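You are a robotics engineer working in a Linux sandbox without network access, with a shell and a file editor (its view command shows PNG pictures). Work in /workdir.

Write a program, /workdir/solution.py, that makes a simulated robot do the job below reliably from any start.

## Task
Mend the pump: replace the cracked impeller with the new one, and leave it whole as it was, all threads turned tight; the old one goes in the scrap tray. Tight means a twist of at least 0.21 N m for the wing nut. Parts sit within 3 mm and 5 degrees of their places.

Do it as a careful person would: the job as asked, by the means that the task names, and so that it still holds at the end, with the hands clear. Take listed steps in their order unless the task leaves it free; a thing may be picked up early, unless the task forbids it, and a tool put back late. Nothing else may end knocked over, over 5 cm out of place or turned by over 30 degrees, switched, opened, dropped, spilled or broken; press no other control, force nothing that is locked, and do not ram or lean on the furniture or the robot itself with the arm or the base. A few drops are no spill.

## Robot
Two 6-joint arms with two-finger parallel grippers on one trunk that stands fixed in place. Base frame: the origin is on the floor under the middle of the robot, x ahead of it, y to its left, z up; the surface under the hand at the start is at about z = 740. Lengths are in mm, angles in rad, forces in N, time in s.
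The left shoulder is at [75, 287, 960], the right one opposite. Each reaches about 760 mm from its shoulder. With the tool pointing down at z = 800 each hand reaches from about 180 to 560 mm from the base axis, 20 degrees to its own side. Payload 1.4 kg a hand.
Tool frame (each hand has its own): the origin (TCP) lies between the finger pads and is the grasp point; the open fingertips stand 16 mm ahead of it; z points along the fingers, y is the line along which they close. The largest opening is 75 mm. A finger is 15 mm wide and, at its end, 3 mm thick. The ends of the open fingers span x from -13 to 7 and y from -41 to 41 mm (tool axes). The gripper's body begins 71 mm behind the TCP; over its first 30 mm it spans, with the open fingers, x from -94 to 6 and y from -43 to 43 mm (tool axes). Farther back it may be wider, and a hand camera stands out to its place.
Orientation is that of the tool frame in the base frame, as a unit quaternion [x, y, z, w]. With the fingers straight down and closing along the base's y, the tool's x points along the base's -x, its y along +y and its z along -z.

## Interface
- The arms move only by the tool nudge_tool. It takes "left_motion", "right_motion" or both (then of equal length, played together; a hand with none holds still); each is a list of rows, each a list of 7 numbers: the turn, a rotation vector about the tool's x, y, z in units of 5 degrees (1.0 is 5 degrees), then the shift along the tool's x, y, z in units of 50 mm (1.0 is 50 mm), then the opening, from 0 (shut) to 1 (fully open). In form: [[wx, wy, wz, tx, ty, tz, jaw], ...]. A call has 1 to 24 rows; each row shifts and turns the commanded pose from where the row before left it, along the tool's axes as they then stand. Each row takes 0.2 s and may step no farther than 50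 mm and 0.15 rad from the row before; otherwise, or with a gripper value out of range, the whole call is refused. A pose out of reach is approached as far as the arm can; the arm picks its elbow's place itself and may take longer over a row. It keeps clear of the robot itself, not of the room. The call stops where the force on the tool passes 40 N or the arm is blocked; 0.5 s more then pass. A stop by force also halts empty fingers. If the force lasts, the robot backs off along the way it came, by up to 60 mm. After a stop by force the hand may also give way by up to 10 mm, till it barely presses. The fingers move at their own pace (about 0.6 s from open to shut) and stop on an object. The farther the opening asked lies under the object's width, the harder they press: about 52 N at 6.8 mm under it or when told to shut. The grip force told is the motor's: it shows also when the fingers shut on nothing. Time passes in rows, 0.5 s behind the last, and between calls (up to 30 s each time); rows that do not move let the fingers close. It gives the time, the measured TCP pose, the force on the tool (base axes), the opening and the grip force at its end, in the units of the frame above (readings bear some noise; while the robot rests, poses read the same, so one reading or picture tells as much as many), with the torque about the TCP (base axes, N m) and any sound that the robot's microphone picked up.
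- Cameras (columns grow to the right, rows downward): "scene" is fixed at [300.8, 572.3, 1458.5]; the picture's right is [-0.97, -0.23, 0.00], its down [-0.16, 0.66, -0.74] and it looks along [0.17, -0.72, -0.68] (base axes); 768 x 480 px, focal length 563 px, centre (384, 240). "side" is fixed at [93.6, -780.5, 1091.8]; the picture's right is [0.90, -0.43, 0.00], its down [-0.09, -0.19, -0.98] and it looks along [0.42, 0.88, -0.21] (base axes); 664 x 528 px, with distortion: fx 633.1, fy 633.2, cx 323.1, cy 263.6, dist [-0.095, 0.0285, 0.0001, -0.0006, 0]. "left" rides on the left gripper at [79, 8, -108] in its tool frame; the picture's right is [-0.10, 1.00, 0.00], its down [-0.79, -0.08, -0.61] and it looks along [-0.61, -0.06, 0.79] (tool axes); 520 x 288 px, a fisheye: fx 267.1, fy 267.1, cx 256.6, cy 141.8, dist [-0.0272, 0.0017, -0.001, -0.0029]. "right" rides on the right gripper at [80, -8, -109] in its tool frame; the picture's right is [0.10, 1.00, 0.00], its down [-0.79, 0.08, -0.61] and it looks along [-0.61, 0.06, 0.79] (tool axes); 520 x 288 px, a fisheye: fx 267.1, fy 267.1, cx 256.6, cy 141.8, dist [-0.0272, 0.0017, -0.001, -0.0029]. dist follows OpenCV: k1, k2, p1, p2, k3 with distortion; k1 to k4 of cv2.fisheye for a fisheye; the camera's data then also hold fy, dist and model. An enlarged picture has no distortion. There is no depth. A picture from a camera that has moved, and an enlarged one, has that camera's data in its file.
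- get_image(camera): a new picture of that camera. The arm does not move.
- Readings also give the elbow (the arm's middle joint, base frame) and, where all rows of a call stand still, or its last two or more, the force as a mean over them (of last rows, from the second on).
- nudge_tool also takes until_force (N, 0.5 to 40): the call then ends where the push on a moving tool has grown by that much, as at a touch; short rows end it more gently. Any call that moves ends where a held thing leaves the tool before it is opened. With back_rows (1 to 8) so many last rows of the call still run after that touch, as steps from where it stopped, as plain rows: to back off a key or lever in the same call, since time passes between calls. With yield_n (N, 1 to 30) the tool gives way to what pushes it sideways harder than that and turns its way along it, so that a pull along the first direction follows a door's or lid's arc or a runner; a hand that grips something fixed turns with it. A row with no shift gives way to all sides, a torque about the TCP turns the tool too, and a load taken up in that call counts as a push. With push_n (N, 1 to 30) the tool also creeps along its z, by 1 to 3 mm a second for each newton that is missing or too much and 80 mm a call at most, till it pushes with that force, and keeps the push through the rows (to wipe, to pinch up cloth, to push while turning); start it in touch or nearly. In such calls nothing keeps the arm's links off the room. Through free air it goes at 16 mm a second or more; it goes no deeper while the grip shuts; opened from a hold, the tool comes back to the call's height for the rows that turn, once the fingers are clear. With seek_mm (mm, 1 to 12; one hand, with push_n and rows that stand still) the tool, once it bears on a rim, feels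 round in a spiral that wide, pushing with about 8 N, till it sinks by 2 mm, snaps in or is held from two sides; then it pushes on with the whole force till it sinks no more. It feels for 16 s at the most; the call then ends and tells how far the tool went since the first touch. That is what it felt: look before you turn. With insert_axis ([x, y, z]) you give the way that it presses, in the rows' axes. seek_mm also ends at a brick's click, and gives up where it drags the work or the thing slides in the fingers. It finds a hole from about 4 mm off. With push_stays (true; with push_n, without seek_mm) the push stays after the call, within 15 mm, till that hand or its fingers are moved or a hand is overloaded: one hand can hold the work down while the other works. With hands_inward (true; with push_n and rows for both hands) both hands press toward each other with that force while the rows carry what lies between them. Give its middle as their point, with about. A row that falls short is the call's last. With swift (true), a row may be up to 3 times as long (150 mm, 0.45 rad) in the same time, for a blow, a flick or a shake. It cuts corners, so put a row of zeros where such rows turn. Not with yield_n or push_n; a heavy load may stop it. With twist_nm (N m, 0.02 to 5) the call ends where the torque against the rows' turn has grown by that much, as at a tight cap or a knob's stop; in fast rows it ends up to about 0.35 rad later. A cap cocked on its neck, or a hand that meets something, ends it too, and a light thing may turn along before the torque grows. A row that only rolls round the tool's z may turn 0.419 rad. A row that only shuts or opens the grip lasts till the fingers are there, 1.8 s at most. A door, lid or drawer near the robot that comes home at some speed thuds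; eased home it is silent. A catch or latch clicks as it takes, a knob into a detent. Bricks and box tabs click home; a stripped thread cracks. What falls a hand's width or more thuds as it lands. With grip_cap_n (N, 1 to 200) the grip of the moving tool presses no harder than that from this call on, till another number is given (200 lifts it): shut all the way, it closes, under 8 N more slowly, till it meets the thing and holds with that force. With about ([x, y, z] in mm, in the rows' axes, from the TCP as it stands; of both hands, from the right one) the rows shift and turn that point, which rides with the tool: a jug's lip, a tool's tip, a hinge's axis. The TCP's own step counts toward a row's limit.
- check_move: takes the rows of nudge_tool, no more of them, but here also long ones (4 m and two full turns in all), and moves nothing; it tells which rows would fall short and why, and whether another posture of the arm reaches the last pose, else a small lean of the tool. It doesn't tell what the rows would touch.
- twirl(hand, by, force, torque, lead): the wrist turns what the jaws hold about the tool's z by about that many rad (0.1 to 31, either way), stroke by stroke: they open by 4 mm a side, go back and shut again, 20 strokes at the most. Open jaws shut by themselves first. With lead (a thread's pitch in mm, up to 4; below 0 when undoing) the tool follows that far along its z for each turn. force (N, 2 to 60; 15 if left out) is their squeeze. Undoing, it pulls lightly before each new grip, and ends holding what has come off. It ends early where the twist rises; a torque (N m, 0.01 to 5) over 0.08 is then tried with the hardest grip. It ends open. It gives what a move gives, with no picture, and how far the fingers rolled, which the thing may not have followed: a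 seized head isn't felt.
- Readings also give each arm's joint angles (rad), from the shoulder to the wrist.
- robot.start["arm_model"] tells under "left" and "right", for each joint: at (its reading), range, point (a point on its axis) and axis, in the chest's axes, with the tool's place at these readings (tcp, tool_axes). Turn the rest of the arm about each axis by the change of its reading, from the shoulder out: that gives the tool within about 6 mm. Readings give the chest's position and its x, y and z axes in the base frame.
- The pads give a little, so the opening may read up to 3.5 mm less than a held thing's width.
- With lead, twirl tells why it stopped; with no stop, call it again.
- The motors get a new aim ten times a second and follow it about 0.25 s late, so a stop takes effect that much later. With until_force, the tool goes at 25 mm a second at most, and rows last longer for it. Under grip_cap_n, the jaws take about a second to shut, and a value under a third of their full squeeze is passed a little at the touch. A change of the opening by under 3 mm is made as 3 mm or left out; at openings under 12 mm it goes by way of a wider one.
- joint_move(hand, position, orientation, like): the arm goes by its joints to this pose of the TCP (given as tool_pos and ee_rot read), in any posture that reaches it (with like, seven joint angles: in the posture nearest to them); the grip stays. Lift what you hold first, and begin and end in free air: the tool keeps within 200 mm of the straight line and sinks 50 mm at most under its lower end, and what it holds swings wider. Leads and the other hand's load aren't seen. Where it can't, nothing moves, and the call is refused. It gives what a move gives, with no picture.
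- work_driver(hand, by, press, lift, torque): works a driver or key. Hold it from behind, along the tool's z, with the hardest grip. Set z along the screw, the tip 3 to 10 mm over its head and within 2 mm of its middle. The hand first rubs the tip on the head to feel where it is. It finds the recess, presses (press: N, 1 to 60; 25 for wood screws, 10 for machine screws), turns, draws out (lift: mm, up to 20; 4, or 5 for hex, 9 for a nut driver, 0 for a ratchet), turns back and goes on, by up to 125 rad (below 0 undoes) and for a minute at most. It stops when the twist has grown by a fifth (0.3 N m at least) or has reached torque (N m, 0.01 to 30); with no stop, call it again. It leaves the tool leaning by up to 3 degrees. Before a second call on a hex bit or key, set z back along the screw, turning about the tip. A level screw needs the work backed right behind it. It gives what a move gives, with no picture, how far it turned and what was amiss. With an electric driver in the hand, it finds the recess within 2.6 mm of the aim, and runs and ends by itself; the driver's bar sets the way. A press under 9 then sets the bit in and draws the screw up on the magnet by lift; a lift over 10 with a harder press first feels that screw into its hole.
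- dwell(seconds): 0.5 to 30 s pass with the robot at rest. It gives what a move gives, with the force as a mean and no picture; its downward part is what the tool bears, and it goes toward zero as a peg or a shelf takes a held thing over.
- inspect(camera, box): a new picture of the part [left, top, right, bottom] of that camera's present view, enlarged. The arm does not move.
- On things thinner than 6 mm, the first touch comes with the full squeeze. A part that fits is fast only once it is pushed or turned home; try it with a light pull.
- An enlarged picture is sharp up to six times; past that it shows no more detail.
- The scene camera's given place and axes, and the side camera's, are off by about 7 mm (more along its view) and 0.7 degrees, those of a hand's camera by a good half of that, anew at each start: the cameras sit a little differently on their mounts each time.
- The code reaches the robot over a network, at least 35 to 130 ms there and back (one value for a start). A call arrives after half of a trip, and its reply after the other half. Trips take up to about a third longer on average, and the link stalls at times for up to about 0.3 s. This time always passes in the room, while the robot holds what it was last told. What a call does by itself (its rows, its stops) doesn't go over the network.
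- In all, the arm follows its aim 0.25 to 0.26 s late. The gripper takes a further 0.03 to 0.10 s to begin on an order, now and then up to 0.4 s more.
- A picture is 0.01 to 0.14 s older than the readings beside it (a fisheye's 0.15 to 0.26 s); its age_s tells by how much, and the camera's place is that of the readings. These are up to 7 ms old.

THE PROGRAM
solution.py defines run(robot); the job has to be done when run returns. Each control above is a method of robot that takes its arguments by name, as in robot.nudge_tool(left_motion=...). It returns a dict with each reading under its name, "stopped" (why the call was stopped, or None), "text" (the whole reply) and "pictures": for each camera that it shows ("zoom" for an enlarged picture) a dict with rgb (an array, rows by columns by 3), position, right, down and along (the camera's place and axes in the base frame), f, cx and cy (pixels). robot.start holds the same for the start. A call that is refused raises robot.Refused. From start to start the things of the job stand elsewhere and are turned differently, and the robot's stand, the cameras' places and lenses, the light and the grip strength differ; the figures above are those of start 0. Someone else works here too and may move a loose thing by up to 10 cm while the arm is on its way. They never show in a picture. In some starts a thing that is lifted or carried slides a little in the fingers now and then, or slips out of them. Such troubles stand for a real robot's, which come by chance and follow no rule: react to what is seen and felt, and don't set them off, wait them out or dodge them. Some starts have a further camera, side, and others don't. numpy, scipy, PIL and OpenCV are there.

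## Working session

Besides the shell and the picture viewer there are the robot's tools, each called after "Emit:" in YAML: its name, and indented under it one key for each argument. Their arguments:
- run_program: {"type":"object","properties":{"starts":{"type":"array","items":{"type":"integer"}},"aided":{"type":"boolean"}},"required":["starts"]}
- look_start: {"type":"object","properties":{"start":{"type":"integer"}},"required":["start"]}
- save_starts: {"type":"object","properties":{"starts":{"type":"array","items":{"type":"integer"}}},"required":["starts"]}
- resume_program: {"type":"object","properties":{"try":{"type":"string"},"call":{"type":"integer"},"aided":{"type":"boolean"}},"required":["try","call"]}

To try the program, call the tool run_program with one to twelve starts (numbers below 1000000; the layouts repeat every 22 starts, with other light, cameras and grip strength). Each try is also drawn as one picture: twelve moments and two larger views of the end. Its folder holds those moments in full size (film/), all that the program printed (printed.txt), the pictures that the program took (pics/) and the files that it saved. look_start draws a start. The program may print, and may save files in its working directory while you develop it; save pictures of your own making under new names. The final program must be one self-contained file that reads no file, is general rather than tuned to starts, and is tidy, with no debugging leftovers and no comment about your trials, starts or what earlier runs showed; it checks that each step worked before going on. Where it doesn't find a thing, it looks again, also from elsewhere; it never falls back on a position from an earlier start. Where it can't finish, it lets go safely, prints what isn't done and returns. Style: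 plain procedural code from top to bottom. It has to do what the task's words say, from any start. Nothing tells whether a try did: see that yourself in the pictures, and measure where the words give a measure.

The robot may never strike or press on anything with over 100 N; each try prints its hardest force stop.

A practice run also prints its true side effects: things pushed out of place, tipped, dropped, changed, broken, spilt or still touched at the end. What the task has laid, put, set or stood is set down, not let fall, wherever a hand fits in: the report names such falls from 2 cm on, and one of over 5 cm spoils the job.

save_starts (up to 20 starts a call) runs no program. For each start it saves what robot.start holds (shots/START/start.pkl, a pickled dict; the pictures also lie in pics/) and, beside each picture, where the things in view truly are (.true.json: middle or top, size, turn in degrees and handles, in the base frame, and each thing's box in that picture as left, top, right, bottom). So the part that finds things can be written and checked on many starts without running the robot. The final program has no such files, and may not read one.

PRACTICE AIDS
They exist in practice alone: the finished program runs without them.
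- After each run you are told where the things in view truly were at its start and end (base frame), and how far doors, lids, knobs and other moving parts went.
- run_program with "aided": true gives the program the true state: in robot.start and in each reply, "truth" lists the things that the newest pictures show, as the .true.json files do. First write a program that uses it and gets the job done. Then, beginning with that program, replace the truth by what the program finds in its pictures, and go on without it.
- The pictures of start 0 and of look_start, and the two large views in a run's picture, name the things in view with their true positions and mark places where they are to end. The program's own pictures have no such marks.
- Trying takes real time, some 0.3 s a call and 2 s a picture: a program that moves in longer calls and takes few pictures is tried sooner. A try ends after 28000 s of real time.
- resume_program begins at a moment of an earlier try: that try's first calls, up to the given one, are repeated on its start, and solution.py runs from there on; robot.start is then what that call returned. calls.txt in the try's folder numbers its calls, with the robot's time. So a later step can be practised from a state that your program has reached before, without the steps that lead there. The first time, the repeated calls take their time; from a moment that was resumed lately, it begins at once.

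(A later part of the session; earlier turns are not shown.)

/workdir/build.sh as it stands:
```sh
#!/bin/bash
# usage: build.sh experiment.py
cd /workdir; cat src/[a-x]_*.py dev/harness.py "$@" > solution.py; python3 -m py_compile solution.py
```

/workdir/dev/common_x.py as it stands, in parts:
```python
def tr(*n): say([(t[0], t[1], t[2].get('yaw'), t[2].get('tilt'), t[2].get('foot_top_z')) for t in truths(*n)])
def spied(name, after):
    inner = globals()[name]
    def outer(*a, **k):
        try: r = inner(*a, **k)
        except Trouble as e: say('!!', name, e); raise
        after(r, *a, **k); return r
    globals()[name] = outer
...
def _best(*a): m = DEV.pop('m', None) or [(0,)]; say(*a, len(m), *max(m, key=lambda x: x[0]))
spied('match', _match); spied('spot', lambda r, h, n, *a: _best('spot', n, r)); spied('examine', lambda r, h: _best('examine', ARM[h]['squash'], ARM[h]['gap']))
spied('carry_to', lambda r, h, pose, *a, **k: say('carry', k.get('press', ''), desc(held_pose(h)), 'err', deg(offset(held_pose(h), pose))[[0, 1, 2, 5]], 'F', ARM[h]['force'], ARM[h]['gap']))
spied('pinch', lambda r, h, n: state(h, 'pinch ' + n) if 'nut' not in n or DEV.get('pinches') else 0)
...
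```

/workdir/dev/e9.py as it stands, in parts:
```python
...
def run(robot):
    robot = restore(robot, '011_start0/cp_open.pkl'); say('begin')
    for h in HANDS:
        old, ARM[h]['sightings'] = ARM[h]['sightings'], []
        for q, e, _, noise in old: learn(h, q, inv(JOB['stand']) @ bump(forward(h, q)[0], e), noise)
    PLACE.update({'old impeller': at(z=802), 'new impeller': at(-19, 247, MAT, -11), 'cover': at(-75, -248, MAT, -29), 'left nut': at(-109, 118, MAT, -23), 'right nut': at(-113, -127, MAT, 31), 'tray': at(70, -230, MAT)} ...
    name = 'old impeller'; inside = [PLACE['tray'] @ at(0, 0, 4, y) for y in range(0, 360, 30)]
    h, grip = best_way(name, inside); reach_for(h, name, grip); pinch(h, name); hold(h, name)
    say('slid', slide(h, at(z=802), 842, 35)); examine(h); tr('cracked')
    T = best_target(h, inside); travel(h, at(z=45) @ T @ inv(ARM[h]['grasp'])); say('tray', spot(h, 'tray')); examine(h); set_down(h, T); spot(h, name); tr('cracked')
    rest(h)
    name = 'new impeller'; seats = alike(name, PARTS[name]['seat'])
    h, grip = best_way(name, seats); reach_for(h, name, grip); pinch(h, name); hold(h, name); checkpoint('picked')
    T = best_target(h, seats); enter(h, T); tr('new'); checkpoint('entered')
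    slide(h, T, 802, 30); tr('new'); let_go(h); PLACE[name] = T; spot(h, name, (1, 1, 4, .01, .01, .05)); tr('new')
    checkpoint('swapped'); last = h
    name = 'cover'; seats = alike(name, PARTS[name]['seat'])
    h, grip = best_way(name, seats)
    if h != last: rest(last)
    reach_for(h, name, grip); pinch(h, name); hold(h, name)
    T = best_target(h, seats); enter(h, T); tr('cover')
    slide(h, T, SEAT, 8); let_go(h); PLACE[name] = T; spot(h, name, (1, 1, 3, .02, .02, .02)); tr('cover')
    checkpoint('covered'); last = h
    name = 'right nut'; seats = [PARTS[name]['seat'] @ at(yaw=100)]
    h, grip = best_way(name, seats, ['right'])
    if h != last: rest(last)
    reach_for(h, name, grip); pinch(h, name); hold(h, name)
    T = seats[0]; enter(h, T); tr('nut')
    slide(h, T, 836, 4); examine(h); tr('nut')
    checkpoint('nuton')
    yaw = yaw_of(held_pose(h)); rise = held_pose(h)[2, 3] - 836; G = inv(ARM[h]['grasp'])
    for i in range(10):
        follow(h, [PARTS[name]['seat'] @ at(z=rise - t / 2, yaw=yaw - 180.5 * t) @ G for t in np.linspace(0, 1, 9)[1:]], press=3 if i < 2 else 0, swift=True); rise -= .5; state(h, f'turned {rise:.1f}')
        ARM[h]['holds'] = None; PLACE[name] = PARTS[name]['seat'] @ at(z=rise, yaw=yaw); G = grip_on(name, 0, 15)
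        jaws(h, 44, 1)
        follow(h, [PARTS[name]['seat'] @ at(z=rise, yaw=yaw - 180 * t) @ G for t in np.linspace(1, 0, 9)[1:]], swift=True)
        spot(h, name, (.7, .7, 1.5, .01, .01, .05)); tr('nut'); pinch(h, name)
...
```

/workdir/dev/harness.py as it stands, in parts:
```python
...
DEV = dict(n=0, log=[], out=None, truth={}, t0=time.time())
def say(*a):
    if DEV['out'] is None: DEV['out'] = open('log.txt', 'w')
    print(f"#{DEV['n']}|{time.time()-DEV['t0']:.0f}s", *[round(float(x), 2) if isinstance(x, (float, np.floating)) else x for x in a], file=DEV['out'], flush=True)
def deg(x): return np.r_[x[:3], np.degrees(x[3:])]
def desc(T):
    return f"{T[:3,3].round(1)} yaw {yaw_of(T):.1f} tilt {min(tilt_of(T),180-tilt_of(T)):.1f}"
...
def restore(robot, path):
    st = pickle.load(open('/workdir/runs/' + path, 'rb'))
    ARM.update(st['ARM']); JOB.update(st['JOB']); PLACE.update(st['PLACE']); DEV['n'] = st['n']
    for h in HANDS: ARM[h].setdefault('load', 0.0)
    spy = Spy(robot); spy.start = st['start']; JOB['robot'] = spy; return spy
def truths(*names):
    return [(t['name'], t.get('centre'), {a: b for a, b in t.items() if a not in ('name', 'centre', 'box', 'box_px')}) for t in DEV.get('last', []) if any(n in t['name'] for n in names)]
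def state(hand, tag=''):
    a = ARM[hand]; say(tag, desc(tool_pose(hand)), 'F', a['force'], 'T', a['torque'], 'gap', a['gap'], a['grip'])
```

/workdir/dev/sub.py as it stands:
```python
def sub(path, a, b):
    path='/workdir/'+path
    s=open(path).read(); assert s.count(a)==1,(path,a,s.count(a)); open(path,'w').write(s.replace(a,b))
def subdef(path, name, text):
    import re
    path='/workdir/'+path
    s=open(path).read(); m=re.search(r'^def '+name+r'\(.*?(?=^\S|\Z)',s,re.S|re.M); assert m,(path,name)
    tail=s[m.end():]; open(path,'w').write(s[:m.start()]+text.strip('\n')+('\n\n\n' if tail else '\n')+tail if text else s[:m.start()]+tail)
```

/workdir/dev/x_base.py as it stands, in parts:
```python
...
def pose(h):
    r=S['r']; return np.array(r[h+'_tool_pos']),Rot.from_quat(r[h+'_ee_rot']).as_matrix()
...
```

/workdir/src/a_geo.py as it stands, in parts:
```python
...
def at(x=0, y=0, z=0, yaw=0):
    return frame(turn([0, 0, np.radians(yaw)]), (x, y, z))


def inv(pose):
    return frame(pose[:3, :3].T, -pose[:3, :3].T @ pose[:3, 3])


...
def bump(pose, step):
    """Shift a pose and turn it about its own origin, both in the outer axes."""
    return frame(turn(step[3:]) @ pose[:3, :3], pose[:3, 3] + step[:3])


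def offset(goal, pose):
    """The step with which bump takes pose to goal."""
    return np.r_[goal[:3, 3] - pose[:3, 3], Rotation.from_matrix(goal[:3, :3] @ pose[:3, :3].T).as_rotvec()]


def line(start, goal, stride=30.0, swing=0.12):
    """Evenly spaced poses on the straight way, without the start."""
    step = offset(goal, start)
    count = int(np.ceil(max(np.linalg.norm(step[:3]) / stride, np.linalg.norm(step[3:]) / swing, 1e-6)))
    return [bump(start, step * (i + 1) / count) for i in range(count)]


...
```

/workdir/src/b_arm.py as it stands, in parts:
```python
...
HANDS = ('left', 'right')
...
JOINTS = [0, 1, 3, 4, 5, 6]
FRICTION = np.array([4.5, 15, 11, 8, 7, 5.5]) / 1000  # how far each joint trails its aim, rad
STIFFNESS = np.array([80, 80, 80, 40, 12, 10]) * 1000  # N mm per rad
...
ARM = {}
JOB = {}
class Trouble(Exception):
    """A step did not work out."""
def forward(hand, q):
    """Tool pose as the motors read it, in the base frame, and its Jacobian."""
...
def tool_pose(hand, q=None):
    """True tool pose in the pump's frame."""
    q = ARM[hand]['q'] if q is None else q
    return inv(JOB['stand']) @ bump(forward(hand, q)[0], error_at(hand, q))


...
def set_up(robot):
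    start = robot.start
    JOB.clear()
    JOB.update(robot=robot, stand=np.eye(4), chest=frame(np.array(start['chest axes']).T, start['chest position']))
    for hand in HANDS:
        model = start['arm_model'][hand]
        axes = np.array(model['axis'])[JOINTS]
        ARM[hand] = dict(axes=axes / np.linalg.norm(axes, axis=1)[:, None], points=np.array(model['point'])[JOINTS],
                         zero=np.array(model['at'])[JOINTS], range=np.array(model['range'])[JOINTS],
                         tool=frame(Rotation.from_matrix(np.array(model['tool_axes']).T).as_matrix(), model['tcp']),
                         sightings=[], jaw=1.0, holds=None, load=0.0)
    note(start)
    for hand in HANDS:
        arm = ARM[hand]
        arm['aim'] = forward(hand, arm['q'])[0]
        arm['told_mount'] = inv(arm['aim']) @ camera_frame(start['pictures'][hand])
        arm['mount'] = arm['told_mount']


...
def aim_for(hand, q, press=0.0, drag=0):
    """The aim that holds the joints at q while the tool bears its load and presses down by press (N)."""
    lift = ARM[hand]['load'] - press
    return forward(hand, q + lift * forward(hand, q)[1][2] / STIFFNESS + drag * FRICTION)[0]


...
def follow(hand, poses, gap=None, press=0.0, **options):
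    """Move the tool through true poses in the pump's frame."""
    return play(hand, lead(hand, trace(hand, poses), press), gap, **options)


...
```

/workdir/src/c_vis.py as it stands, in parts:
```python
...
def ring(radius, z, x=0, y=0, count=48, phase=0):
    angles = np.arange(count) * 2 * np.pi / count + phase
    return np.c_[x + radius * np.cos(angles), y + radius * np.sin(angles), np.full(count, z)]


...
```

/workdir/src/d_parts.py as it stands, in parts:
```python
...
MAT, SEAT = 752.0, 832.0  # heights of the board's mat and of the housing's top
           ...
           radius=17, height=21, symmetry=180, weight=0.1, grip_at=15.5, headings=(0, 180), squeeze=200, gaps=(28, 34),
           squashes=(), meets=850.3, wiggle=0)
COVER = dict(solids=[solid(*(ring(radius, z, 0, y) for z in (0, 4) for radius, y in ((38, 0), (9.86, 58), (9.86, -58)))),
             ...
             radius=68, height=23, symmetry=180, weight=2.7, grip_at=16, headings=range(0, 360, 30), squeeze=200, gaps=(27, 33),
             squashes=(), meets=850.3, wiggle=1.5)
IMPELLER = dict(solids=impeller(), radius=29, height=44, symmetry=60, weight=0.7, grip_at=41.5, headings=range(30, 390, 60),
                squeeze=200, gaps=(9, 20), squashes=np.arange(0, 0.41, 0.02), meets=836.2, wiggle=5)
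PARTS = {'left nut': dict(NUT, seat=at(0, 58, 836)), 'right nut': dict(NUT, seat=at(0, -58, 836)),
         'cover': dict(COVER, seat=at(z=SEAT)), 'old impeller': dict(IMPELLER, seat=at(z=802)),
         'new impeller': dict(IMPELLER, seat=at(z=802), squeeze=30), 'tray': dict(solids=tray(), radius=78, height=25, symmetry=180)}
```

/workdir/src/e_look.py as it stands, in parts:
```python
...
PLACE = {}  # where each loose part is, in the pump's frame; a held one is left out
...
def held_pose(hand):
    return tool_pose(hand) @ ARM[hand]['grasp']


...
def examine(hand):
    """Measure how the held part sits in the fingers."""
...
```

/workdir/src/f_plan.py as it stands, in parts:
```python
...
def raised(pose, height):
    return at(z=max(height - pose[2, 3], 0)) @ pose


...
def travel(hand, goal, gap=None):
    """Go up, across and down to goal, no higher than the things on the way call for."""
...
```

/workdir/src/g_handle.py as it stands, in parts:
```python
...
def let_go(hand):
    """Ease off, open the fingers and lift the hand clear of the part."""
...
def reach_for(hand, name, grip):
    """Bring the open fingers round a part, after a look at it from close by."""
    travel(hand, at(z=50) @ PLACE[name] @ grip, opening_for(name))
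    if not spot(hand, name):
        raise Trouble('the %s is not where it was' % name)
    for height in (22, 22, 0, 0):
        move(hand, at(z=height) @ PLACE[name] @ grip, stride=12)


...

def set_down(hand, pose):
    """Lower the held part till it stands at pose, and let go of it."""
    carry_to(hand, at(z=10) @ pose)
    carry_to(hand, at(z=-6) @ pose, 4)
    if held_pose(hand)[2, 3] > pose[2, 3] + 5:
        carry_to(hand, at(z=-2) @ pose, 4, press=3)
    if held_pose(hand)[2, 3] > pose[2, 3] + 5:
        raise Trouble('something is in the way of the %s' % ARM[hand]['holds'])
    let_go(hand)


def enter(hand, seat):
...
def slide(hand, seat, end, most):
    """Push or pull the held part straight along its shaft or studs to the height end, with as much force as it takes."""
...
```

```bash
cd /workdir && tail -45 runs/019_start0/log.txt | sed 's/  */ /g; s/^#[0-9]*|[0-9]*s//; s/\. / /g'
```

```text
 travel left [ -7.1 5.5 937.1] yaw -30.2 tilt 24.5 F [-4.7 5.6 -3.2] T [-0.03 0 0 ] gap 16.4 25.8
 bearings True 2.5 0.76 [-1.99 -0.91 1.96 0.09 -0.61 -0.34]
 examine 0.28 16.4 22 0.78 [ 0.6 2.7 888.9] yaw 0.3 tilt 0.9 [ 1.43 -0.9 -0.26 0.26 0.33 -0.06]
 0 [ 9 -7 -29 17 8 1.] [-0 1 24 -8 -1 -2.] [-2.6 2.5 -7.3] 1.2
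 0 [ 8 -16 26 -26 4 9.] [ 1 -2 16 1 -1 3.] [-3.9 2.2 -4.3] -0.1
 0 [-16 -4 14 -27 -5 -16.] [ 4 2 23 -4 -0 -1.] [-5.1 2.1 -8.1] -3.4
 0 [ -0 -6 7 -23 2 4.] [ -1 -5 41 -20 -1 -1.] [-3.4 3.3 -9 ] -0.7
 0 [ -1 9 -117 92 0 -1.] [ 2 -2 10 -4 1 -1.] [-1.3 0.4 -1.7] -0.1
 0 [ 5 28 -31 -1 2 6.] [ 0 -6 13 -0 -1 -2.] [-2.2 1.9 -1.4] -1.6
 0 [ -0 2 13 -23 1 1.] [ 0 -3 26 -9 -1 1.] [-3.1 2.4 -6.3] -1.5
 0 [ -1 -8 16 -23 1 -1.] [-3 5 20 -1 -3 0.] [-3.3 4.4 -9 ] -1.8
 0 [ -2 2 -101 75 1 -5.] [ 2 -4 17 -5 1 5.] [-2.5 0.8 -2.9] -1.3
 0 [ 4 -13 38 -32 1 1.] [ 1 10 22 -3 -4 1.] [ -4.7 2.9 -11.9] -0.8
 0 [ 4 -13 3 -19 6 4.] [-1 7 17 -1 -4 -4.] [-3.3 3.2 -8.8] -2.9
 0 [ -9 -7 7 -24 -0 -6.] [ 3 7 4 10 0 3.] [-4.1 1.7 -5.4] -1.5
 0 [ -0 10 -102 71 1 -0.] [ 1 -5 12 -1 -1 1.] [-2.2 1.1 -1.5] -2.1
 0 [ -9 -6 30 -31 -3 -9.] [ 2 5 17 0 3 5.] [-4 2.7 -8.1] -2.0
 1 [ 3 -0 -51 28 -1 0.] [-1 -2 25 -8 -1 -1.] [-2.5 2.8 -6.3] -2.5
 1 [ 4 4 -3 -15 2 3.] [-2 -2 -0 14 -3 -3.] [-2.2 3.1 0.1] 1.1
 1 [ 4 -23 64 -52 3 5.] [-3 25 -5 21 -3 -4.] [ -3.9 5.3 -12.4] -0.6
 1 [ 3 -9 1 -33 3 4.] [-2 8 6 9 -4 -5.] [-3 3.9 -6.6] -0.5
 1 [ -3 -12 -68 56 1 0.] [ 1 8 30 -13 -1 1.] [ -3.4 2.7 -12.4] -2.3
 1 [ 1 13 -41 4 1 -0.] [ 1 -11 30 -6 -2 -1.] [-4.2 3.2 -3.8] -3.0
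 1 [ 3 -2 11 -23 3 4.] [-1 2 -2 12 -1 -4.] [-1.9 2.3 -0.9] 1.3
 1 [ 0 -5 32 -38 1 3.] [-2 5 4 10 -3 -5.] [-2.8 3.5 -4.4] 0.4
 1 [ -2 -12 -60 52 2 1.] [-0 10 5 -2 -2 -1.] [-1 0.6 -6.4] -0.3
 1 [ 4 -13 24 -23 3 5.] [-2 14 9 6 -3 -5.] [ -3 3.8 -10 ] -1.2
 1 [ 1 -25 31 -34 3 4.] [-2 19 3 9 -3 -5.] [ -3.1 3.6 -11.1] -0.9
 1 [ 1 9 -28 -12 3 4.] [-0 -8 18 -1 -1 -3.] [-3 2.9 -2 ] -1.3
 1 [ 1 28 -123 84 1 4.] [-2 -4 -4 2 -3 -5.] [0.7 0 3.1] -2.5
 1 [ 6 -19 68 -43 5 8.] [ -3 19 -12 20 -2 -7.] [-1.8 4.2 -7.3] -0.8
 2 [ -3 -27 2 -3 -0 1.] [-2 11 9 -4 -2 3.] [-1 1.4 -8 ] -2.2
 2 [ 10 -3 1 -13 5 5.] [-0 2 4 2 -4 2.] [-1.7 0.6 -2.4] 0.0
 2 [ -3 -5 21 -24 2 -4.] [-2 1 25 -7 -1 4.] [-2.9 3.5 -8.1] 0.0
 2 [ 1 -21 33 -31 0 -4.] [ 3 10 -1 12 -1 -3.] [-3.8 1.6 -5.6] -0.4
 2 [ -5 4 -91 66 0 0.] [ 0 -4 16 -6 1 3.] [-1.6 1.2 -2.9] -2.9
 2 [ -2 -10 32 -28 -1 -5.] [ 1 5 12 -1 -0 -3.] [-2.5 2.2 -6.1] 0.5
 2 [ 6 16 -29 -3 3 9.] [ 0 -10 21 -9 -1 -0.] [-1.8 0.9 -0.8] -2.7
 2 [-10 -6 31 -27 -3 -9.] [-0 6 5 5 -5 -1.] [-3 1.5 -5.1] 0.1
 2 [ 1 -1 -83 67 5 1.] [ 2 -1 10 -4 -1 0.] [-1.8 -0.1 -2.2] -2.6
 2 [ 2 11 -3 -13 3 4.] [ 2 3 -12 11 -0 4.] [-1.1 -0.7 1.4] 0.5
 2 [ -8 -17 56 -42 -2 -9.] [ 1 13 2 10 -3 0.] [-3.7 2.1 -7.8] 0.4
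 2 [ 1 5 -9 -20 4 2.] [ 3 2 -6 9 1 2.] [-2 -0.4 -0 ] -2.2
 2 [ -2 4 -74 64 -0 -1.] [-2 4 -4 5 -2 -1.] [-0.1 1 -1.2] -2.6
 2 [ 1 -23 60 -43 1 0.] [ 4 3 19 -1 1 2.] [-4.8 1.9 -7.7] -0.3
```

```bash
cd /workdir/dev && python3 - <<'E'
from sub import *
sub('src/b_arm.py',"np.array([4.5, 15, 11, 8, 7, 5.5])","np.array([4.5, 15, 7, 6, 7, 5])")
sub('src/b_arm.py',"holds=None, load=0.0)","holds=None, load=0.0, trim=np.zeros(6))")
sub('src/b_arm.py',"    return forward(hand, q + lift * forward(hand, q)[1][2] / STIFFNESS + drag * FRICTION)[0]","    return bump(forward(hand, q + lift * forward(hand, q)[1][2] / STIFFNESS + drag * FRICTION)[0], ARM[hand]['trim'])")
subdef('src/b_arm.py','move','''
def move(hand, goal, gap=None, stride=25.0):
    """Go straight to a pose in free air, and learn from the miss how to trim the aims."""
    arm = ARM[hand]
    follow(hand, line(tool_pose(hand), goal, stride), gap)
    miss = offset(JOB['stand'] @ goal, JOB['stand'] @ tool_pose(hand))
    arm['trim'] = arm['trim'] + 0.5 * miss / max(np.linalg.norm(miss[:3]) / 10, 1)
''')
sub('dev/harness.py',"ARM[h].setdefault('load', 0.0)","ARM[h].setdefault('load', 0.0); ARM[h].setdefault('trim', np.zeros(6))")
sub('src/d_parts.py',"meets=850.3, wiggle=0)","meets=850.3, wiggle=0, push=6)")
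sub('src/d_parts.py',"meets=850.3, wiggle=1.5)","meets=850.3, wiggle=1, push=6)")
sub('src/d_parts.py',"meets=836.2, wiggle=5)","meets=836.2, wiggle=3, push=30)")
sub('src/d_parts.py',", squeeze=30)",")")
subdef('src/g_handle.py','carry_to','''
def carry_to(hand, pose, stride=25.0):
    move(hand, pose @ inv(ARM[hand]['grasp']), stride=stride)


def bear_to(hand, poses, press=0.0):
    """Lead the held part through poses at which it may be in touch with something."""
    follow(hand, [pose @ inv(ARM[hand]['grasp']) for pose in poses], press=press)


def height_of(hand):
    return held_pose(hand)[2, 3]
''')
subdef('src/g_handle.py','set_down','''
def set_down(hand, pose):
    """Lower the held part till it stands at pose, and let go of it."""
    carry_to(hand, at(z=14) @ pose, 10)
    bear_to(hand, line(held_pose(hand), at(z=-7) @ pose, 4))
    if height_of(hand) > pose[2, 3] + 4:
        bear_to(hand, [at(z=-2) @ pose], 3)
    if height_of(hand) > pose[2, 3] + 5:
        raise Trouble('something is in the way of the %s' % ARM[hand]['holds'])
    let_go(hand)
''')
subdef('src/g_handle.py','enter','''
def push_on(hand, seat):
    """Push the held part down as far as it goes, with a slight wiggle and no more force than it takes."""
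    part = PARTS[ARM[hand]['holds']]
    force = 2
    while force <= part['push']:
        before = height_of(hand)
        below = raised(seat, before - 4)
        wiggle = [at(np.cos(a), np.sin(a)) @ below @ at(yaw=part['wiggle'] * np.sin(a)) for a in np.arange(6) * np.pi / 3]
        bear_to(hand, (wiggle if before > part['meets'] - 4 and force < 12 else []) + [below], force)
        went = before - height_of(hand)
        force += 4 if went < 3 else -2 if went > 10 and force > 2 else 0
    bear_to(hand, [raised(seat, height_of(hand) + 0.25 * part['push'] - 2)] * 2, 1)


def enter(hand, seat):
    """Put the held part on its shaft or studs: touch down, see how far off it is, and touch down nearer."""
    arm = ARM[hand]
    meeting = raised(seat, PARTS[arm['holds']]['meets'])
    travel(hand, at(z=28) @ meeting @ inv(arm['grasp']))
    examine(hand)
    carry_to(hand, at(z=18) @ meeting, 5)
    shift = np.zeros(2)
    for aside in [(0, 0)] * 5 + [*ring(1.5, 0, count=6)[:, :2]] + [(0, 0)] * 3:
        carry_to(hand, at(z=9) @ meeting, 5)
        bear_to(hand, [at(*(shift + aside), z) @ meeting for z in np.linspace(7, -7, 7)])
        examine(hand)
        miss = held_pose(hand)[:2, 3] - meeting[:2, 3] - aside
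        if np.linalg.norm(miss) < 1.8 or height_of(hand) < meeting[2, 3] - 4:
            push_on(hand, at(*aside) @ seat)
            if height_of(hand) < meeting[2, 3] - 5:
                return
        shift -= 0.8 * miss
    raise Trouble('the %s does not go on' % arm['holds'])
''')
subdef('src/g_handle.py','slide','''
def pull_off(hand, seat):
    """Draw the held part straight up off its shaft or studs, with no more force than it takes."""
    name = ARM[hand]['holds']
    force = 2
    while height_of(hand) < PARTS[name]['meets'] + 2 + 0.3 * force:
        if force > 36:
            raise Trouble('the %s does not come off' % name)
        before = height_of(hand)
        bear_to(hand, [raised(seat, before + rise) for rise in (3, 6)], -force)
        went = height_of(hand) - before
        force += 3 if went < 3 else -2 if went > 8 and force > 2 else 0
''')
sub('dev/common_x.py',"spied('carry_to', lambda r, h, pose, *a, **k: say('carry', k.get('press', ''), desc(held_pose(h)), 'err', deg(offset(held_pose(h), pose))[[0, 1, 2, 5]], 'F', ARM[h]['force'], ARM[h]['gap']))",
"""spied('carry_to', lambda r, h, pose, *a: say('carry err', offset(held_pose(h), pose)[:3].round(1), 'trim', ARM[h]['trim'][:3].round(1)))
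spied('bear_to', lambda r, h, poses, press=0: say('bear', press, desc(held_pose(h)), 'F', ARM[h]['force'].round()))""")
sub('dev/common_x.py',"_best('examine', ARM[h]['squash'], ARM[h]['gap']))","(_best('examine', ARM[h]['squash'], ARM[h]['gap']), DEV.get('last') and say('   true', [(np.array(t[1]) - JOB['stand'][:3, 3], t[2].get('yaw'), t[2].get('tilt'), t[2].get('foot_top_z')) for t in truths({'ld': 'cracked', 'ew': 'new', 'ov': 'cover', 'ef': 'nut', 'ig': 'nut'}[ARM[h]['holds'][1:3]]) if t[1] and np.hypot(*(np.array(t[1]) - JOB['stand'][:3, 3] - held_pose(h)[:3, 3])[:2]) < 30])))")
s=open('e9.py').read()
s=s.replace("say('slid', slide(h, at(z=802), 842, 35))","pull_off(h, at(z=802))").replace("slide(h, T, 802, 30); tr('new'); ","").replace("slide(h, T, SEAT, 8); ","").replace("slide(h, T, 836, 4); ","")
open('e9.py','w').write(s)
E
cd ..; ./build.sh dev/common_x.py dev/e9.py; cat > dev/lg.sh <<'E'
#!/bin/bash
# lg.sh run [from-regex]
sed -n "/${2:-.}/,\$p" /workdir/runs/$1*/log.txt | grep -v 'bearings True 2.5 0.[5-9]' | sed 's/  */ /g; s/|[0-9]*s//; s/\[ /[/g; s/\. / /g; s/\.\]/]/g' | cut -c1-${W:-170}
E
chmod +x dev/lg.sh
```

```text
(no output)
```

Emit:
resume_program:
  try: "011_start0"
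  call: 335
  aided: true

```text
start 0: the program crashed; ended at 506 s after 10 calls; force stops 0; side effects: seapump worn is still touched; picture: runs/020_start0/film.png
truly, at the start (base frame, mm): new impeller middle [436.0, 197.0, 774.0], turned -101.0 degrees; pump cover middle [455.0, -50.0, 843.0], turned -90.0 degrees; wing nut middle [455.0, 8.0, 846.0], turned -90.0 degrees; wing nut middle [455.0, -108.0, 846.0], turned -90.0 degrees; scrap tray top [525.0, -280.0, 756.0], turned -90.0 degrees; pump body middle [455.0, -50.0, 801.0], turned -90.0 degrees; pump work board middle [455.0, -50.0, 750.0], turned -90.0 degrees; scrap tray middle [525.0, -280.0, 764.0], turned -90.0 degrees
truly, at the end (base frame, mm): new impeller middle [436.0, 197.0, 774.0], turned -101.0 degrees; pump cover middle [380.0, -298.0, 763.0], turned -119.0 degrees; wing nut middle [346.0, 68.0, 762.0], turned -113.0 degrees; wing nut middle [342.0, -177.0, 762.0], turned 121.0 degrees; cracked impeller middle [455.0, -50.0, 824.0], turned -90.0 degrees; scrap tray top [525.0, -280.0, 756.0], turned -90.0 degrees; pump body middle [455.0, -50.0, 801.0], turned -90.0 degrees; pump work board middle [455.0, -50.0, 750.0], turned -90.0 degrees; scrap tray middle [525.0, -280.0, 764.0], turned -90.0 degrees; pump leaflet middle [779.0, -47.0, 873.0], turned -90.0 degrees; lamp work board middle [450.0, -50.0, 516.0], turned -90.0 degrees
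Traceback (most recent call last):
  File "solution.py", line 1019, in run
    h, grip = best_way(name, inside); reach_for(h, name, grip); pinch(h, name); hold(h, name)
                                                                ~~~~~^^^^^^^^^
  File "solution.py", line 994, in outer
    try: r = inner(*a, **k)
             ~~~~~^^^^^^^^^
  File "solution.py", line 841, in pinch
    raise Trouble('the fingers did not close on the %s' % name)
<run_path>.Trouble: the fingers did not close on the old impeller
```

```bash
cd /workdir && dev/lg.sh 020 'checkpoint picked' | head -130
```

```text
(no output)
```

```bash
cd /workdir && dev/lg.sh 020; ls runs/020_start0/film | tail -3
```

```text
#335 begin
#335 way old impeller right [-3.2 -1.9 47.7] yaw 30.0 tilt 15.0
#337 travel right [-4.4 1.4 899.1] yaw 30.3 tilt 14.9 F [0.8 0.8 -0.5] T [-0.04 -0.01 0.01] gap 31.6 0.1
#339 spot old impeller True 1 0.75 [-0.1 -0 802.3] yaw 0.0 tilt 0.1 [-0.11 -0.03 0.26 0.07 -0.02 0.04]
#345 !! pinch the fingers did not close on the old impeller
09_506s.png
10_506s.png
11_506s.png
```

View /workdir/runs/020_start0/film.png

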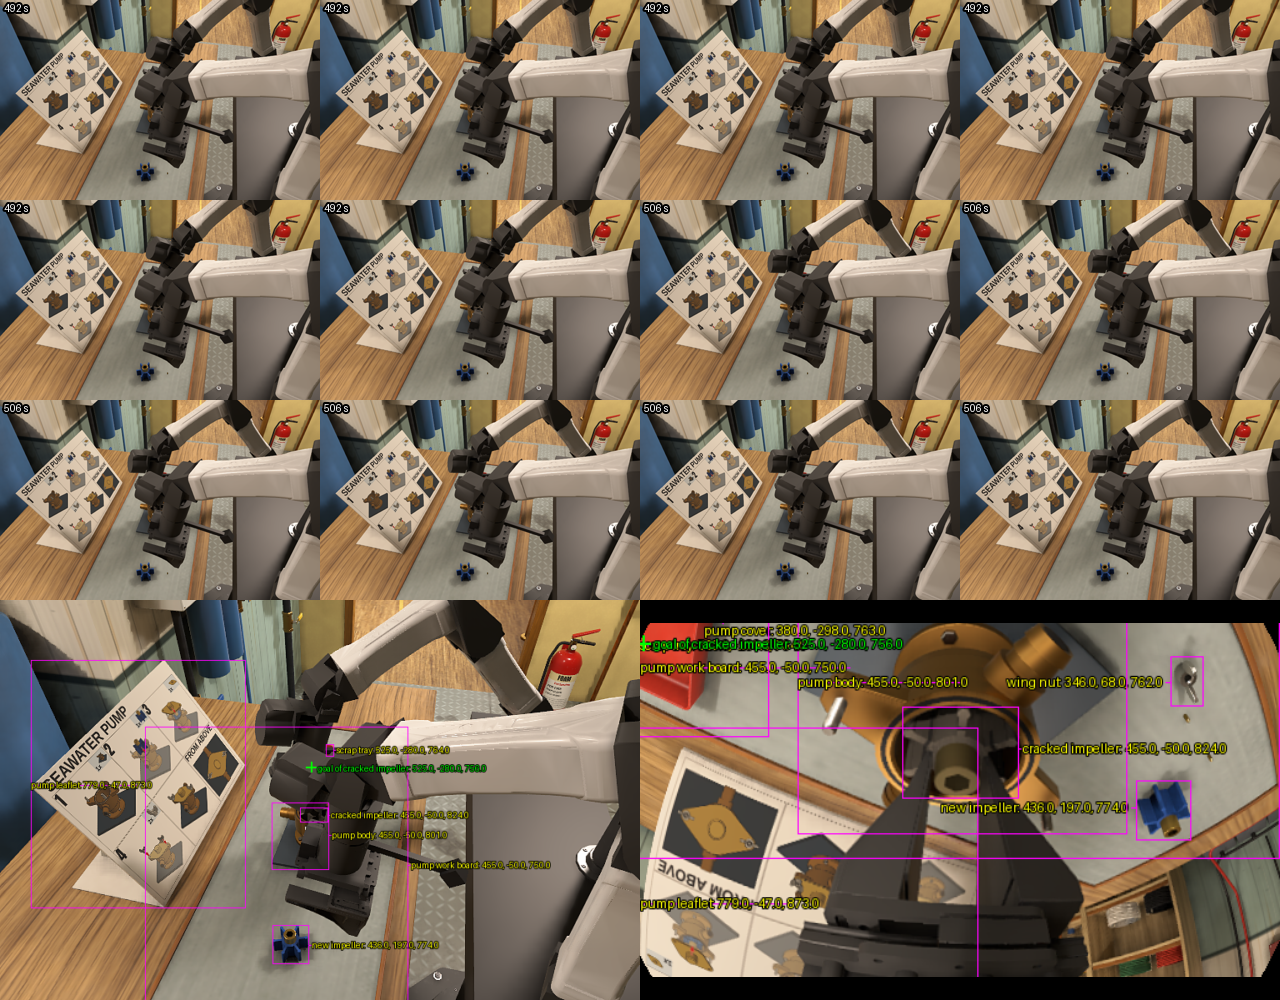

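```bash
cd /workdir/dev && python3 - <<'E'
from sub import *
sub('src/d_parts.py',"grip_at=41.5","grip_at=43")
sub('src/g_handle.py',"""    for height in (22, 22, 0, 0):
        move(hand, at(z=height) @ PLACE[name] @ grip, stride=12)
""","""    for height in (25, 10):
        move(hand, at(z=height) @ PLACE[name] @ grip, stride=8)
    for _ in range(5):
        move(hand, PLACE[name] @ grip, stride=4)
        if abs(offset(PLACE[name] @ grip, tool_pose(hand))[:3]).max() < 1.7:
            break
""")
sub('dev/common_x.py',"except Trouble as e: say('!!', name, e); raise","except Trouble as e: say('!!', name, e); [state(h) for h in HANDS if h in [x for x in a if isinstance(x, str)]]; raise")
E
cd ..; ./build.sh dev/common_x.py dev/e9.py
```

```text
(no output)
```

Emit:
resume_program:
  try: "011_start0"
  call: 335
  aided: true

```text
start 0: the program ran to its end; ended at 786 s after 210 calls; force stops 0; side effects: seapump nut2 is still touched; picture: runs/021_start0/film.png
truly, at the start (base frame, mm): new impeller middle [436.0, 197.0, 774.0], turned -101.0 degrees; pump cover middle [455.0, -50.0, 843.0], turned -90.0 degrees; wing nut middle [455.0, 8.0, 846.0], turned -90.0 degrees; wing nut middle [455.0, -108.0, 846.0], turned -90.0 degrees; scrap tray top [525.0, -280.0, 756.0], turned -90.0 degrees; pump body middle [455.0, -50.0, 801.0], turned -90.0 degrees; pump work board middle [455.0, -50.0, 750.0], turned -90.0 degrees; scrap tray middle [525.0, -280.0, 764.0], turned -90.0 degrees
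truly, at the end (base frame, mm): new impeller middle [456.0, -50.0, 824.0], turned -90.0 degrees; pump cover middle [455.0, -51.0, 843.0], turned -90.0 degrees; wing nut middle [346.0, 68.0, 762.0], turned -113.0 degrees; wing nut middle [455.0, -108.0, 847.0], turned -169.0 degrees; cracked impeller middle [524.0, -281.0, 778.0], turned -90.0 degrees; scrap tray top [525.0, -280.0, 756.0], turned -90.0 degrees; pump body middle [455.0, -50.0, 801.0], turned -90.0 degrees; pump work board middle [455.0, -50.0, 750.0], turned -90.0 degrees; scrap tray middle [525.0, -280.0, 764.0], turned -90.0 degrees; pump leaflet middle [779.0, -47.0, 873.0], turned -90.0 degrees; lamp work board middle [450.0, -50.0, 516.0], turned -90.0 degrees
```

```bash
cd /workdir && W=130 dev/lg.sh 021 'pinch new' | head -150
```

```text
#375 pinch new impeller [-20.5 248.3 800.4] yaw -41.1 tilt 25.5 F [0.2 1.2 -0.6] T [-0.04 -0.01 0.01] gap 10.9 52.0
#375 checkpoint picked
#377 travel left [-3.2 3.8 914.5] yaw -30.2 tilt 24.9 F [-3.3 1.8 -2.3] T [-0.03 -0.01 -0.01] gap 10.9 52.2
#379 examine 0.34 10.9 22 0.58 [2 3.1 864.9] yaw 0.4 tilt 0.3 [1.59 -0.49 2.17 0.1 -0.61 -0.01]
#379 true [(array([2., 3., 886]), -90.0, 1, [864.0, 909.0])]
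#380 carry err [-0.9 1.5 -2.3] trim [2.6 -1.6 2.4]
#381 carry err [1 0.3 1.6] trim [2.1 -1.6 1.7]
#382 bear 0 [0.8 0.5 836.6] yaw 0.1 tilt 0.4 F [5 -4 4]
#384 examine 0.32 10.9 22 0.63 [1.7 0.2 835 ] yaw -0.1 tilt 0.6 [1.18 -0.91 -1.31 0.54 0.68 -0.18]
#384 true [(array([1., 1., 858]), -90.0, 0, [836.0, 880.0])]
#385 carry err [-0.9 0.9 -7.4] trim [2.3 -1.9 5.3]
#386 bear 0 [-2 -0.3 835 ] yaw 0.0 tilt 0.2 F [-0 -0 1]
#388 examine 0.32 10.9 1 0.61 [-1.7 -0.1 834.8] yaw -0.1 tilt 0.1 [0.22 -0.11 -0.27 0.21 0.14 -0.06]
#388 true [(array([-3., 1., 858]), -90.0, 1, [836.0, 880.0])]
#389 bear 2 [-1.1 -0 834.2] yaw -0.2 tilt 0.0 F [0 -0 4]
#390 bear 6 [-1.2 0 833.1] yaw -0.3 tilt 0.3 F [-3 2 4]
#391 bear 10 [-0.8 0.9 832.2] yaw -0.5 tilt 0.2 F [-0 1 11]
#392 bear 14 [-1.5 0.7 831.1] yaw -0.4 tilt 0.2 F [-4 3 13]
#393 bear 18 [-1.3 0.4 830.2] yaw -0.4 tilt 0.3 F [-3 2 19]
#394 bear 22 [-1 -0.3 829 ] yaw -0.4 tilt 0.3 F [-2 1 22]
#395 bear 26 [-2.8 1.5 824.4] yaw -0.4 tilt 0.4 F [-4 3 26]
#396 bear 26 [-2.8 1.9 821.4] yaw -0.4 tilt 0.3 F [-5 4 27]
#397 bear 26 [-3.3 1.7 820.9] yaw -0.5 tilt 0.4 F [-4 2 28]
#398 bear 30 [-2.7 2 819.8] yaw -0.5 tilt 0.4 F [-4 4 32]
#399 bear 1 [1.9 -1.5 834 ] yaw -0.2 tilt 0.9 F [1 -2 3]
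#400 carry err [1 -1 2.7] trim [2 -1.6 4 ]
#401 bear 0 [-0.5 0 834.8] yaw -0.1 tilt 0.2 F [1 -1 1]
#403 examine 0.32 10.9 1 0.61 [-3.1 1.2 835.1] yaw -0.3 tilt 2.1 [-1.63 1.06 0.44 1.34 1.96 -0.18]
#403 true [(array([-4., 2., 858]), -90.0, 2, [835.0, 881.0])]
#404 carry err [-1.7 0.9 -3.4] trim [2.6 -1.9 5.6]
#405 bear 0 [2.9 -0.4 833.8] yaw 0.1 tilt 0.5 F [-6 4 -1]
#407 examine 0.0 16.0 22 0.67 [1.6 -1 834.5] yaw 0.2 tilt 0.9 [-0.35 0.01 0.06 -0.4 0.18 0.1 ]
#407 true [(array([0., 0., 857]), -90.0, 1, [834.0, 880.0])]
#408 carry err [1.6 -1.5 0.5] trim [1.9 -1.3 5.4]
#409 bear 0 [1 -0.9 834.4] yaw -0.1 tilt 0.5 F [-1 2 -2]
#411 examine 0.0 16.8 1 0.68 [0.7 1.1 834.6] yaw 0.2 tilt 1.0 [-0.59 0.51 0.61 -0.22 -0.44 0.18]
#411 true [(array([0., 1., 857]), -90.0, 1, [834.0, 880.0])]
#412 bear 2 [0.9 0.1 831.8] yaw -0.3 tilt 0.2 F [0 -1 2]
#413 bear 2 [0.7 -0.6 830.5] yaw -0.4 tilt 0.5 F [-3 2 1]
#414 bear 6 [1 -0.2 828.6] yaw -0.1 tilt 0.6 F [1 -2 9]
#415 bear 10 [0.4 0.1 827 ] yaw -0.1 tilt 0.4 F [-4 4 8]
#416 bear 14 [-0.1 -0.3 817.3] yaw -0.3 tilt 0.3 F [-0 -1 12]
#417 bear 14 [0.2 0.3 810.7] yaw -0.2 tilt 0.1 F [-1 -1 12]
#418 bear 14 [0.4 0.3 802.4] yaw -0.1 tilt 0.2 F [-2 1 11]
#419 bear 14 [0.2 0.2 800.5] yaw -0.2 tilt 0.2 F [-2 2 12]
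#420 bear 18 [-0.1 0.2 797.7] yaw -0.2 tilt 0.2 F [-3 2 16]
#421 bear 22 [0.2 0.3 796.4] yaw -0.2 tilt 0.2 F [0 0 22]
#422 bear 26 [-0.1 0.5 795.5] yaw -0.2 tilt 0.3 F [-3 3 24]
#423 bear 30 [-2.8 3.3 787.9] yaw -0.3 tilt 0.8 F [-4 2 26]
#424 bear 30 [-3 3.3 788.1] yaw -0.3 tilt 0.8 F [-4 3 26]
#425 bear 1 [1.5 -0.8 801.5] yaw -0.2 tilt 0.6 F [-4 4 -4]
#425 entered [1.5 -0.8 801.5] yaw -0.2 tilt 0.6
#425 [('new impeller', [456.0, -50.0, 824.0], -90.0, 0, [802.0, 846.0])]
#425 checkpoint entered
#428 let go [-1.6 0.6 890.8] yaw -30.2 tilt 29.1 F [-4 4 -1.5] T [-0.09 -0.02 -0.03] gap 32.0 0.0
#430 spot new impeller True 1 0.92 [-0 0.1 802.2] yaw -0.0 tilt 0.1 [-0.04 0.06 0.21 -0.02 -0.07 -0.04]
#430 [('new impeller', [456.0, -50.0, 824.0], -90.0, 0, [802.0, 846.0])]
#430 checkpoint swapped
#430 way cover right [-3.2 -1.9 22.2] yaw 30.0 tilt 15.0
#432 travel left [-128.1 269 934 ] yaw -0.2 tilt 10.7 F [-0.6 -0.6 -0.1] T [0 -0.02 0.02] gap 32.0 0.0
#434 travel right [-81 -249.6 823.1] yaw 1.0 tilt 14.7 F [1.5 0.6 -0.4] T [0.02 -0.03 0.06] gap 44.9 0.1
#436 spot cover True 1 0.68 [-75 -248.5 750.1] yaw -29.6 tilt 0.3 [-0.04 -0.47 -1.87 0.13 0.24 -0.55]
#440 pinch cover [-78.9 -248.9 772.9] yaw 0.3 tilt 14.6 F [0.7 0.4 -0.6] T [0.01 0.05 -0.02] gap 30.4 51.7
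#442 travel right [-2.5 -2.8 902.7] yaw 29.8 tilt 15.0 F [-1.1 -0.7 -2.1] T [0.03 0.01 0.01] gap 30.4 52.4
#444 examine 0.0 30.4 1 0.71 [1.3 -0.3 880.8] yaw 0.6 tilt 0.6 [0.65 0.5 -0.13 0.12 -0.4 0.61]
#444 true [(array([1., -1., 892]), -90.0, 1, [880.0, 904.0])]
#445 carry err [1.1 0.6 0.9] trim [0.6 -3.5 -0.1]
#446 carry err [0.3 0.7 1.6] trim [0.5 -3.9 -0.8]
#447 bear 0 [1 -0 844.8] yaw -0.3 tilt 0.2 F [4 2 -3]
#449 examine 0.0 30.4 1 0.66 [0.1 0.3 844.6] yaw -0.8 tilt 0.3 [-0.35 -0.17 0.56 -0.13 0.31 -0.38]
#449 true [(array([0., 0., 856]), -91.0, 0, [845.0, 868.0])]
#450 bear 2 [-0.3 -0.4 839.5] yaw -0.2 tilt 0.2 F [1 -0 -0]
#451 bear 2 [-0.5 -0.7 833.1] yaw -0.2 tilt 0.3 F [-0 0 -1]
#452 bear 2 [-0.3 -0.5 831.6] yaw -0.0 tilt 0.1 F [2 1 1]
#453 bear 6 [-0 -0.6 831.2] yaw -0.0 tilt 0.1 F [3 2 5]
#454 bear 1 [-0.2 0.1 832 ] yaw 0.1 tilt 0.2 F [4 2 1]
#454 entered [-0.2 0.1 832 ] yaw 0.1 tilt 0.2
#454 [('pump cover', [455.0, -50.0, 844.0], -90.0, 0, [832.0, 855.0])]
#457 let go [-5 -2.4 887.6] yaw 29.8 tilt 14.2 F [-3.5 -2.1 -1.5] T [0.07 -0.03 0.03] gap 45.2 0.1
#459 spot cover True 1 0.59 [-0.3 -0.1 832.1] yaw 0.5 tilt 0.3 [-0.32 -0.1 0.13 0.11 -0.26 0.47]
#459 [('pump cover', [455.0, -51.0, 843.0], -90.0, 0, [832.0, 855.0])]
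#459 checkpoint covered
#459 way right nut right [-3.7 0 21.7] yaw -0.0 tilt 15.0
#461 travel right [-114.9 -128.9 826 ] yaw 31.1 tilt 15.0 F [-0.2 -0.7 -0.8] T [0.03 0 -0.02] gap 45.2 0.0
#463 spot right nut True 1 0.51 [-113.1 -127.8 751.8] yaw 30.8 tilt 0.1 [-0.08 -0.84 -0.21 -0.05 0.1 -0.23]
#469 travel right [0.1 -61.3 898.9] yaw 99.8 tilt 14.9 F [0 0.2 0.3] T [0.03 0.05 0.01] gap 30.8 52.1
#471 examine 0.0 30.8 1 0.77 [-1.4 -55.8 878.2] yaw 100.2 tilt 0.2 [-0.08 0.85 0.29 0.15 -0.11 0.28]
#471 true [(array([-1., -55., 887]), -170.0, 0, [876.0, 898.0])]
#472 carry err [0.7 0.8 -0.6] trim [1.4 -3.9 1.9]
#473 carry err [1.2 0.8 1.7] trim [0.8 -4.3 1 ]
#474 bear 0 [-0.9 -57.9 851.8] yaw 100.0 tilt 0.2 F [0 1 3]
#476 examine 0.0 30.8 1 0.76 [-2.1 -56.8 850.6] yaw 100.4 tilt 0.1 [-0.06 0.34 -0.25 0.15 0.01 0.35]
#476 true [(array([-2., -56., 860]), -170.0, 0, [850.0, 871.0])]
#477 carry err [-0.5 0.9 -1.4] trim [1.1 -4.7 1.7]
#478 bear 0 [0.8 -59.1 844.5] yaw 100.0 tilt 0.1 F [4 3 1]
#480 examine 0.0 30.8 1 0.71 [0.2 -59.1 843.4] yaw 99.7 tilt 0.4 [0 -0.08 0.03 -0.24 0.05 -0.26]
#480 true [(array([0., -59., 854]), -170.0, 0, [843.0, 864.0])]
#481 bear 2 [0.7 -57.9 841.9] yaw 99.9 tilt 0.1 F [1 1 4]
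#482 bear 6 [0.7 -58.1 841 ] yaw 99.8 tilt 0.4 F [4 2 8]
#483 bear 1 [0.7 -58.6 842.1] yaw 99.9 tilt 0.1 F [-2 0 -0]
#483 entered [0.7 -58.6 842.1] yaw 99.9 tilt 0.1
#483 [('wing nut', [346.0, 68.0, 762.0], -113.0, 0, [752.0, 773.0]), ('wing nut', [455.0, -108.0, 852.0], -170.0, 0, [842.0, 863.0
#485 examine 0.0 30.8 1 0.75 [0.2 -58.7 842.2] yaw 99.6 tilt 0.6 [-0.08 -0.14 0.13 -0.26 0.38 -0.07]
#485 true [(array([0., -58., 852]), -170.0, 0, [842.0, 863.0])]
#485 [('wing nut', [346.0, 68.0, 762.0], -113.0, 0, [752.0, 773.0]), ('wing nut', [455.0, -108.0, 852.0], -170.0, 0, [842.0, 863.0
#485 checkpoint nuton
#486 turned 5.8 [-1.3 -53.6 862.7] yaw -80.5 tilt 15.0 F [-5.1 -2.4 1.9] T [0.07 0.06 0.02] gap 30.8 52.3
#490 spot right nut True 1 0.73 [0.1 -58.2 841.8] yaw 99.7 tilt 0.2 [0.09 -0.18 -0.01 0 0.15 -0.05]
#490 [('wing nut', [346.0, 68.0, 762.0], -113.0, 0, [752.0, 773.0]), ('wing nut', [455.0, -108.0, 852.0], 10.0, 0, [841.0, 862.0])
#492 turned 5.3 [-1.5 -54.6 863.2] yaw -80.4 tilt 14.6 F [-8 -3.9 0.1] T [0.16 -0.41 0.04] gap 30.8 52.0
#496 spot right nut True 1 0.73 [0.1 -58.3 841.3] yaw 99.9 tilt 0.2 [0.12 -0.3 0.04 -0.04 0.16 0.16]
#496 [('wing nut', [346.0, 68.0, 762.0], -113.0, 0, [752.0, 773.0]), ('wing nut', [455.0, -108.0, 851.0], -170.0, 0, [841.0, 862.0
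#498 turned 4.8 [-0.6 -55.4 864.3] yaw -80.5 tilt 14.8 F [-3.8 -2.1 0.2] T [0.04 -0.21 0.03] gap 30.8 52.0
#502 spot right nut True 1 0.7 [0.1 -58.3 840.8] yaw 100.0 tilt 0.2 [0.09 -0.28 -0.03 0.07 0.16 0.23]
#502 [('wing nut', [346.0, 68.0, 762.0], -113.0, 0, [752.0, 773.0]), ('wing nut', [455.0, -108.0, 851.0], 10.0, 0, [840.0, 861.0])
#504 turned 4.3 [-0.6 -54.5 860.9] yaw -80.7 tilt 14.5 F [-2.8 -0.4 0.5] T [0.05 -0.11 0.04] gap 30.8 52.5
#508 spot right nut True 1 0.74 [0.1 -58.3 840.3] yaw 100.0 tilt 0.2 [0.1 -0.34 0.03 -0.01 0.19 0.33]
#508 [('wing nut', [346.0, 68.0, 762.0], -113.0, 0, [752.0, 773.0]), ('wing nut', [455.0, -108.0, 850.0], -170.0, 0, [840.0, 861.0
#510 turned 3.8 [-0.9 -56.1 860.8] yaw -80.6 tilt 14.7 F [-5.1 -2 0 ] T [0.05 -0.13 0.01] gap 30.8 51.7
#514 spot right nut True 1 0.71 [0.1 -58.3 839.9] yaw 99.8 tilt 0.2 [0.11 -0.32 0.06 0.02 0.19 0.05]
#514 [('wing nut', [346.0, 68.0, 762.0], -113.0, 0, [752.0, 773.0]), ('wing nut', [455.0, -108.0, 850.0], 10.0, 0, [839.0, 860.0])
#516 turned 3.3 [-1.1 -55.4 861.4] yaw -80.5 tilt 14.8 F [-6.1 -3.9 -0.1] T [0.01 -0.05 0.05] gap 30.8 51.9
#520 spot right nut True 1 0.73 [0.1 -58.3 839.3] yaw 100.1 tilt 0.2 [0.09 -0.3 -0 -0.02 0.21 0.4 ]
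#520 [('wing nut', [346.0, 68.0, 762.0], -113.0, 0, [752.0, 773.0]), ('wing nut', [455.0, -108.0, 849.0], -170.0, 0, [839.0, 860.0
#522 turned 2.8 [-0.9 -55.5 860.2] yaw -80.4 tilt 14.6 F [-2.5 -1 -1.1] T [0.02 0.01 0.03] gap 30.8 52.6
#526 spot right nut True 1 0.69 [0.1 -58.3 838.9] yaw 100.2 tilt 0.2 [0.07 -0.35 0.07 -0.01 0.19 0.52]
#526 [('wing nut', [346.0, 68.0, 762.0], -113.0, 0, [752.0, 773.0]), ('wing nut', [455.0, -108.0, 849.0], 11.0, 0, [838.0, 859.0])
#528 turned 2.3 [-0.4 -54.2 859.8] yaw -80.7 tilt 14.5 F [1.3 1.4 0.2] T [0.07 -0.08 0 ] gap 30.8 51.3
#532 spot right nut True 1 0.71 [0.1 -58.3 838.3] yaw 100.1 tilt 0.2 [0.1 -0.28 0.03 -0.04 0.17 0.35]
#532 [('wing nut', [346.0, 68.0, 762.0], -113.0, 0, [752.0, 773.0]), ('wing nut', [455.0, -108.0, 848.0], -170.0, 0, [838.0, 859.0
#534 turned 1.8 [-0.5 -55.5 859 ] yaw -80.2 tilt 14.7 F [-3.2 -0.6 -0.5] T [-0.07 0.08 0.06] gap 30.8 52.3
#538 spot right nut True 1 0.71 [0.1 -58.2 837.8] yaw 100.4 tilt 0.2 [0.11 -0.23 -0.04 0.02 0.17 0.68]
#538 [('wing nut', [346.0, 68.0, 762.0], -113.0, 0, [752.0, 773.0]), ('wing nut', [455.0, -108.0, 848.0], 11.0, 0, [837.0, 858.0])
#540 turned 1.3 [-0.9 -54.7 858.8] yaw -80.4 tilt 14.6 F [-2.5 -2.1 -0.3] T [0 0.02 0.03] gap 30.8 52.2
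#544 spot right nut True 1 0.74 [0.1 -58.3 837.4] yaw 100.6 tilt 0.2 [0.12 -0.33 0.06 -0.1 0.15 0.93]
#544 [('wing nut', [346.0, 68.0, 762.0], -113.0, 0, [752.0, 773.0]), ('wing nut', [455.0, -108.0, 847.0], -169.0, 0, [837.0, 858.0
#545 checkpoint five
```

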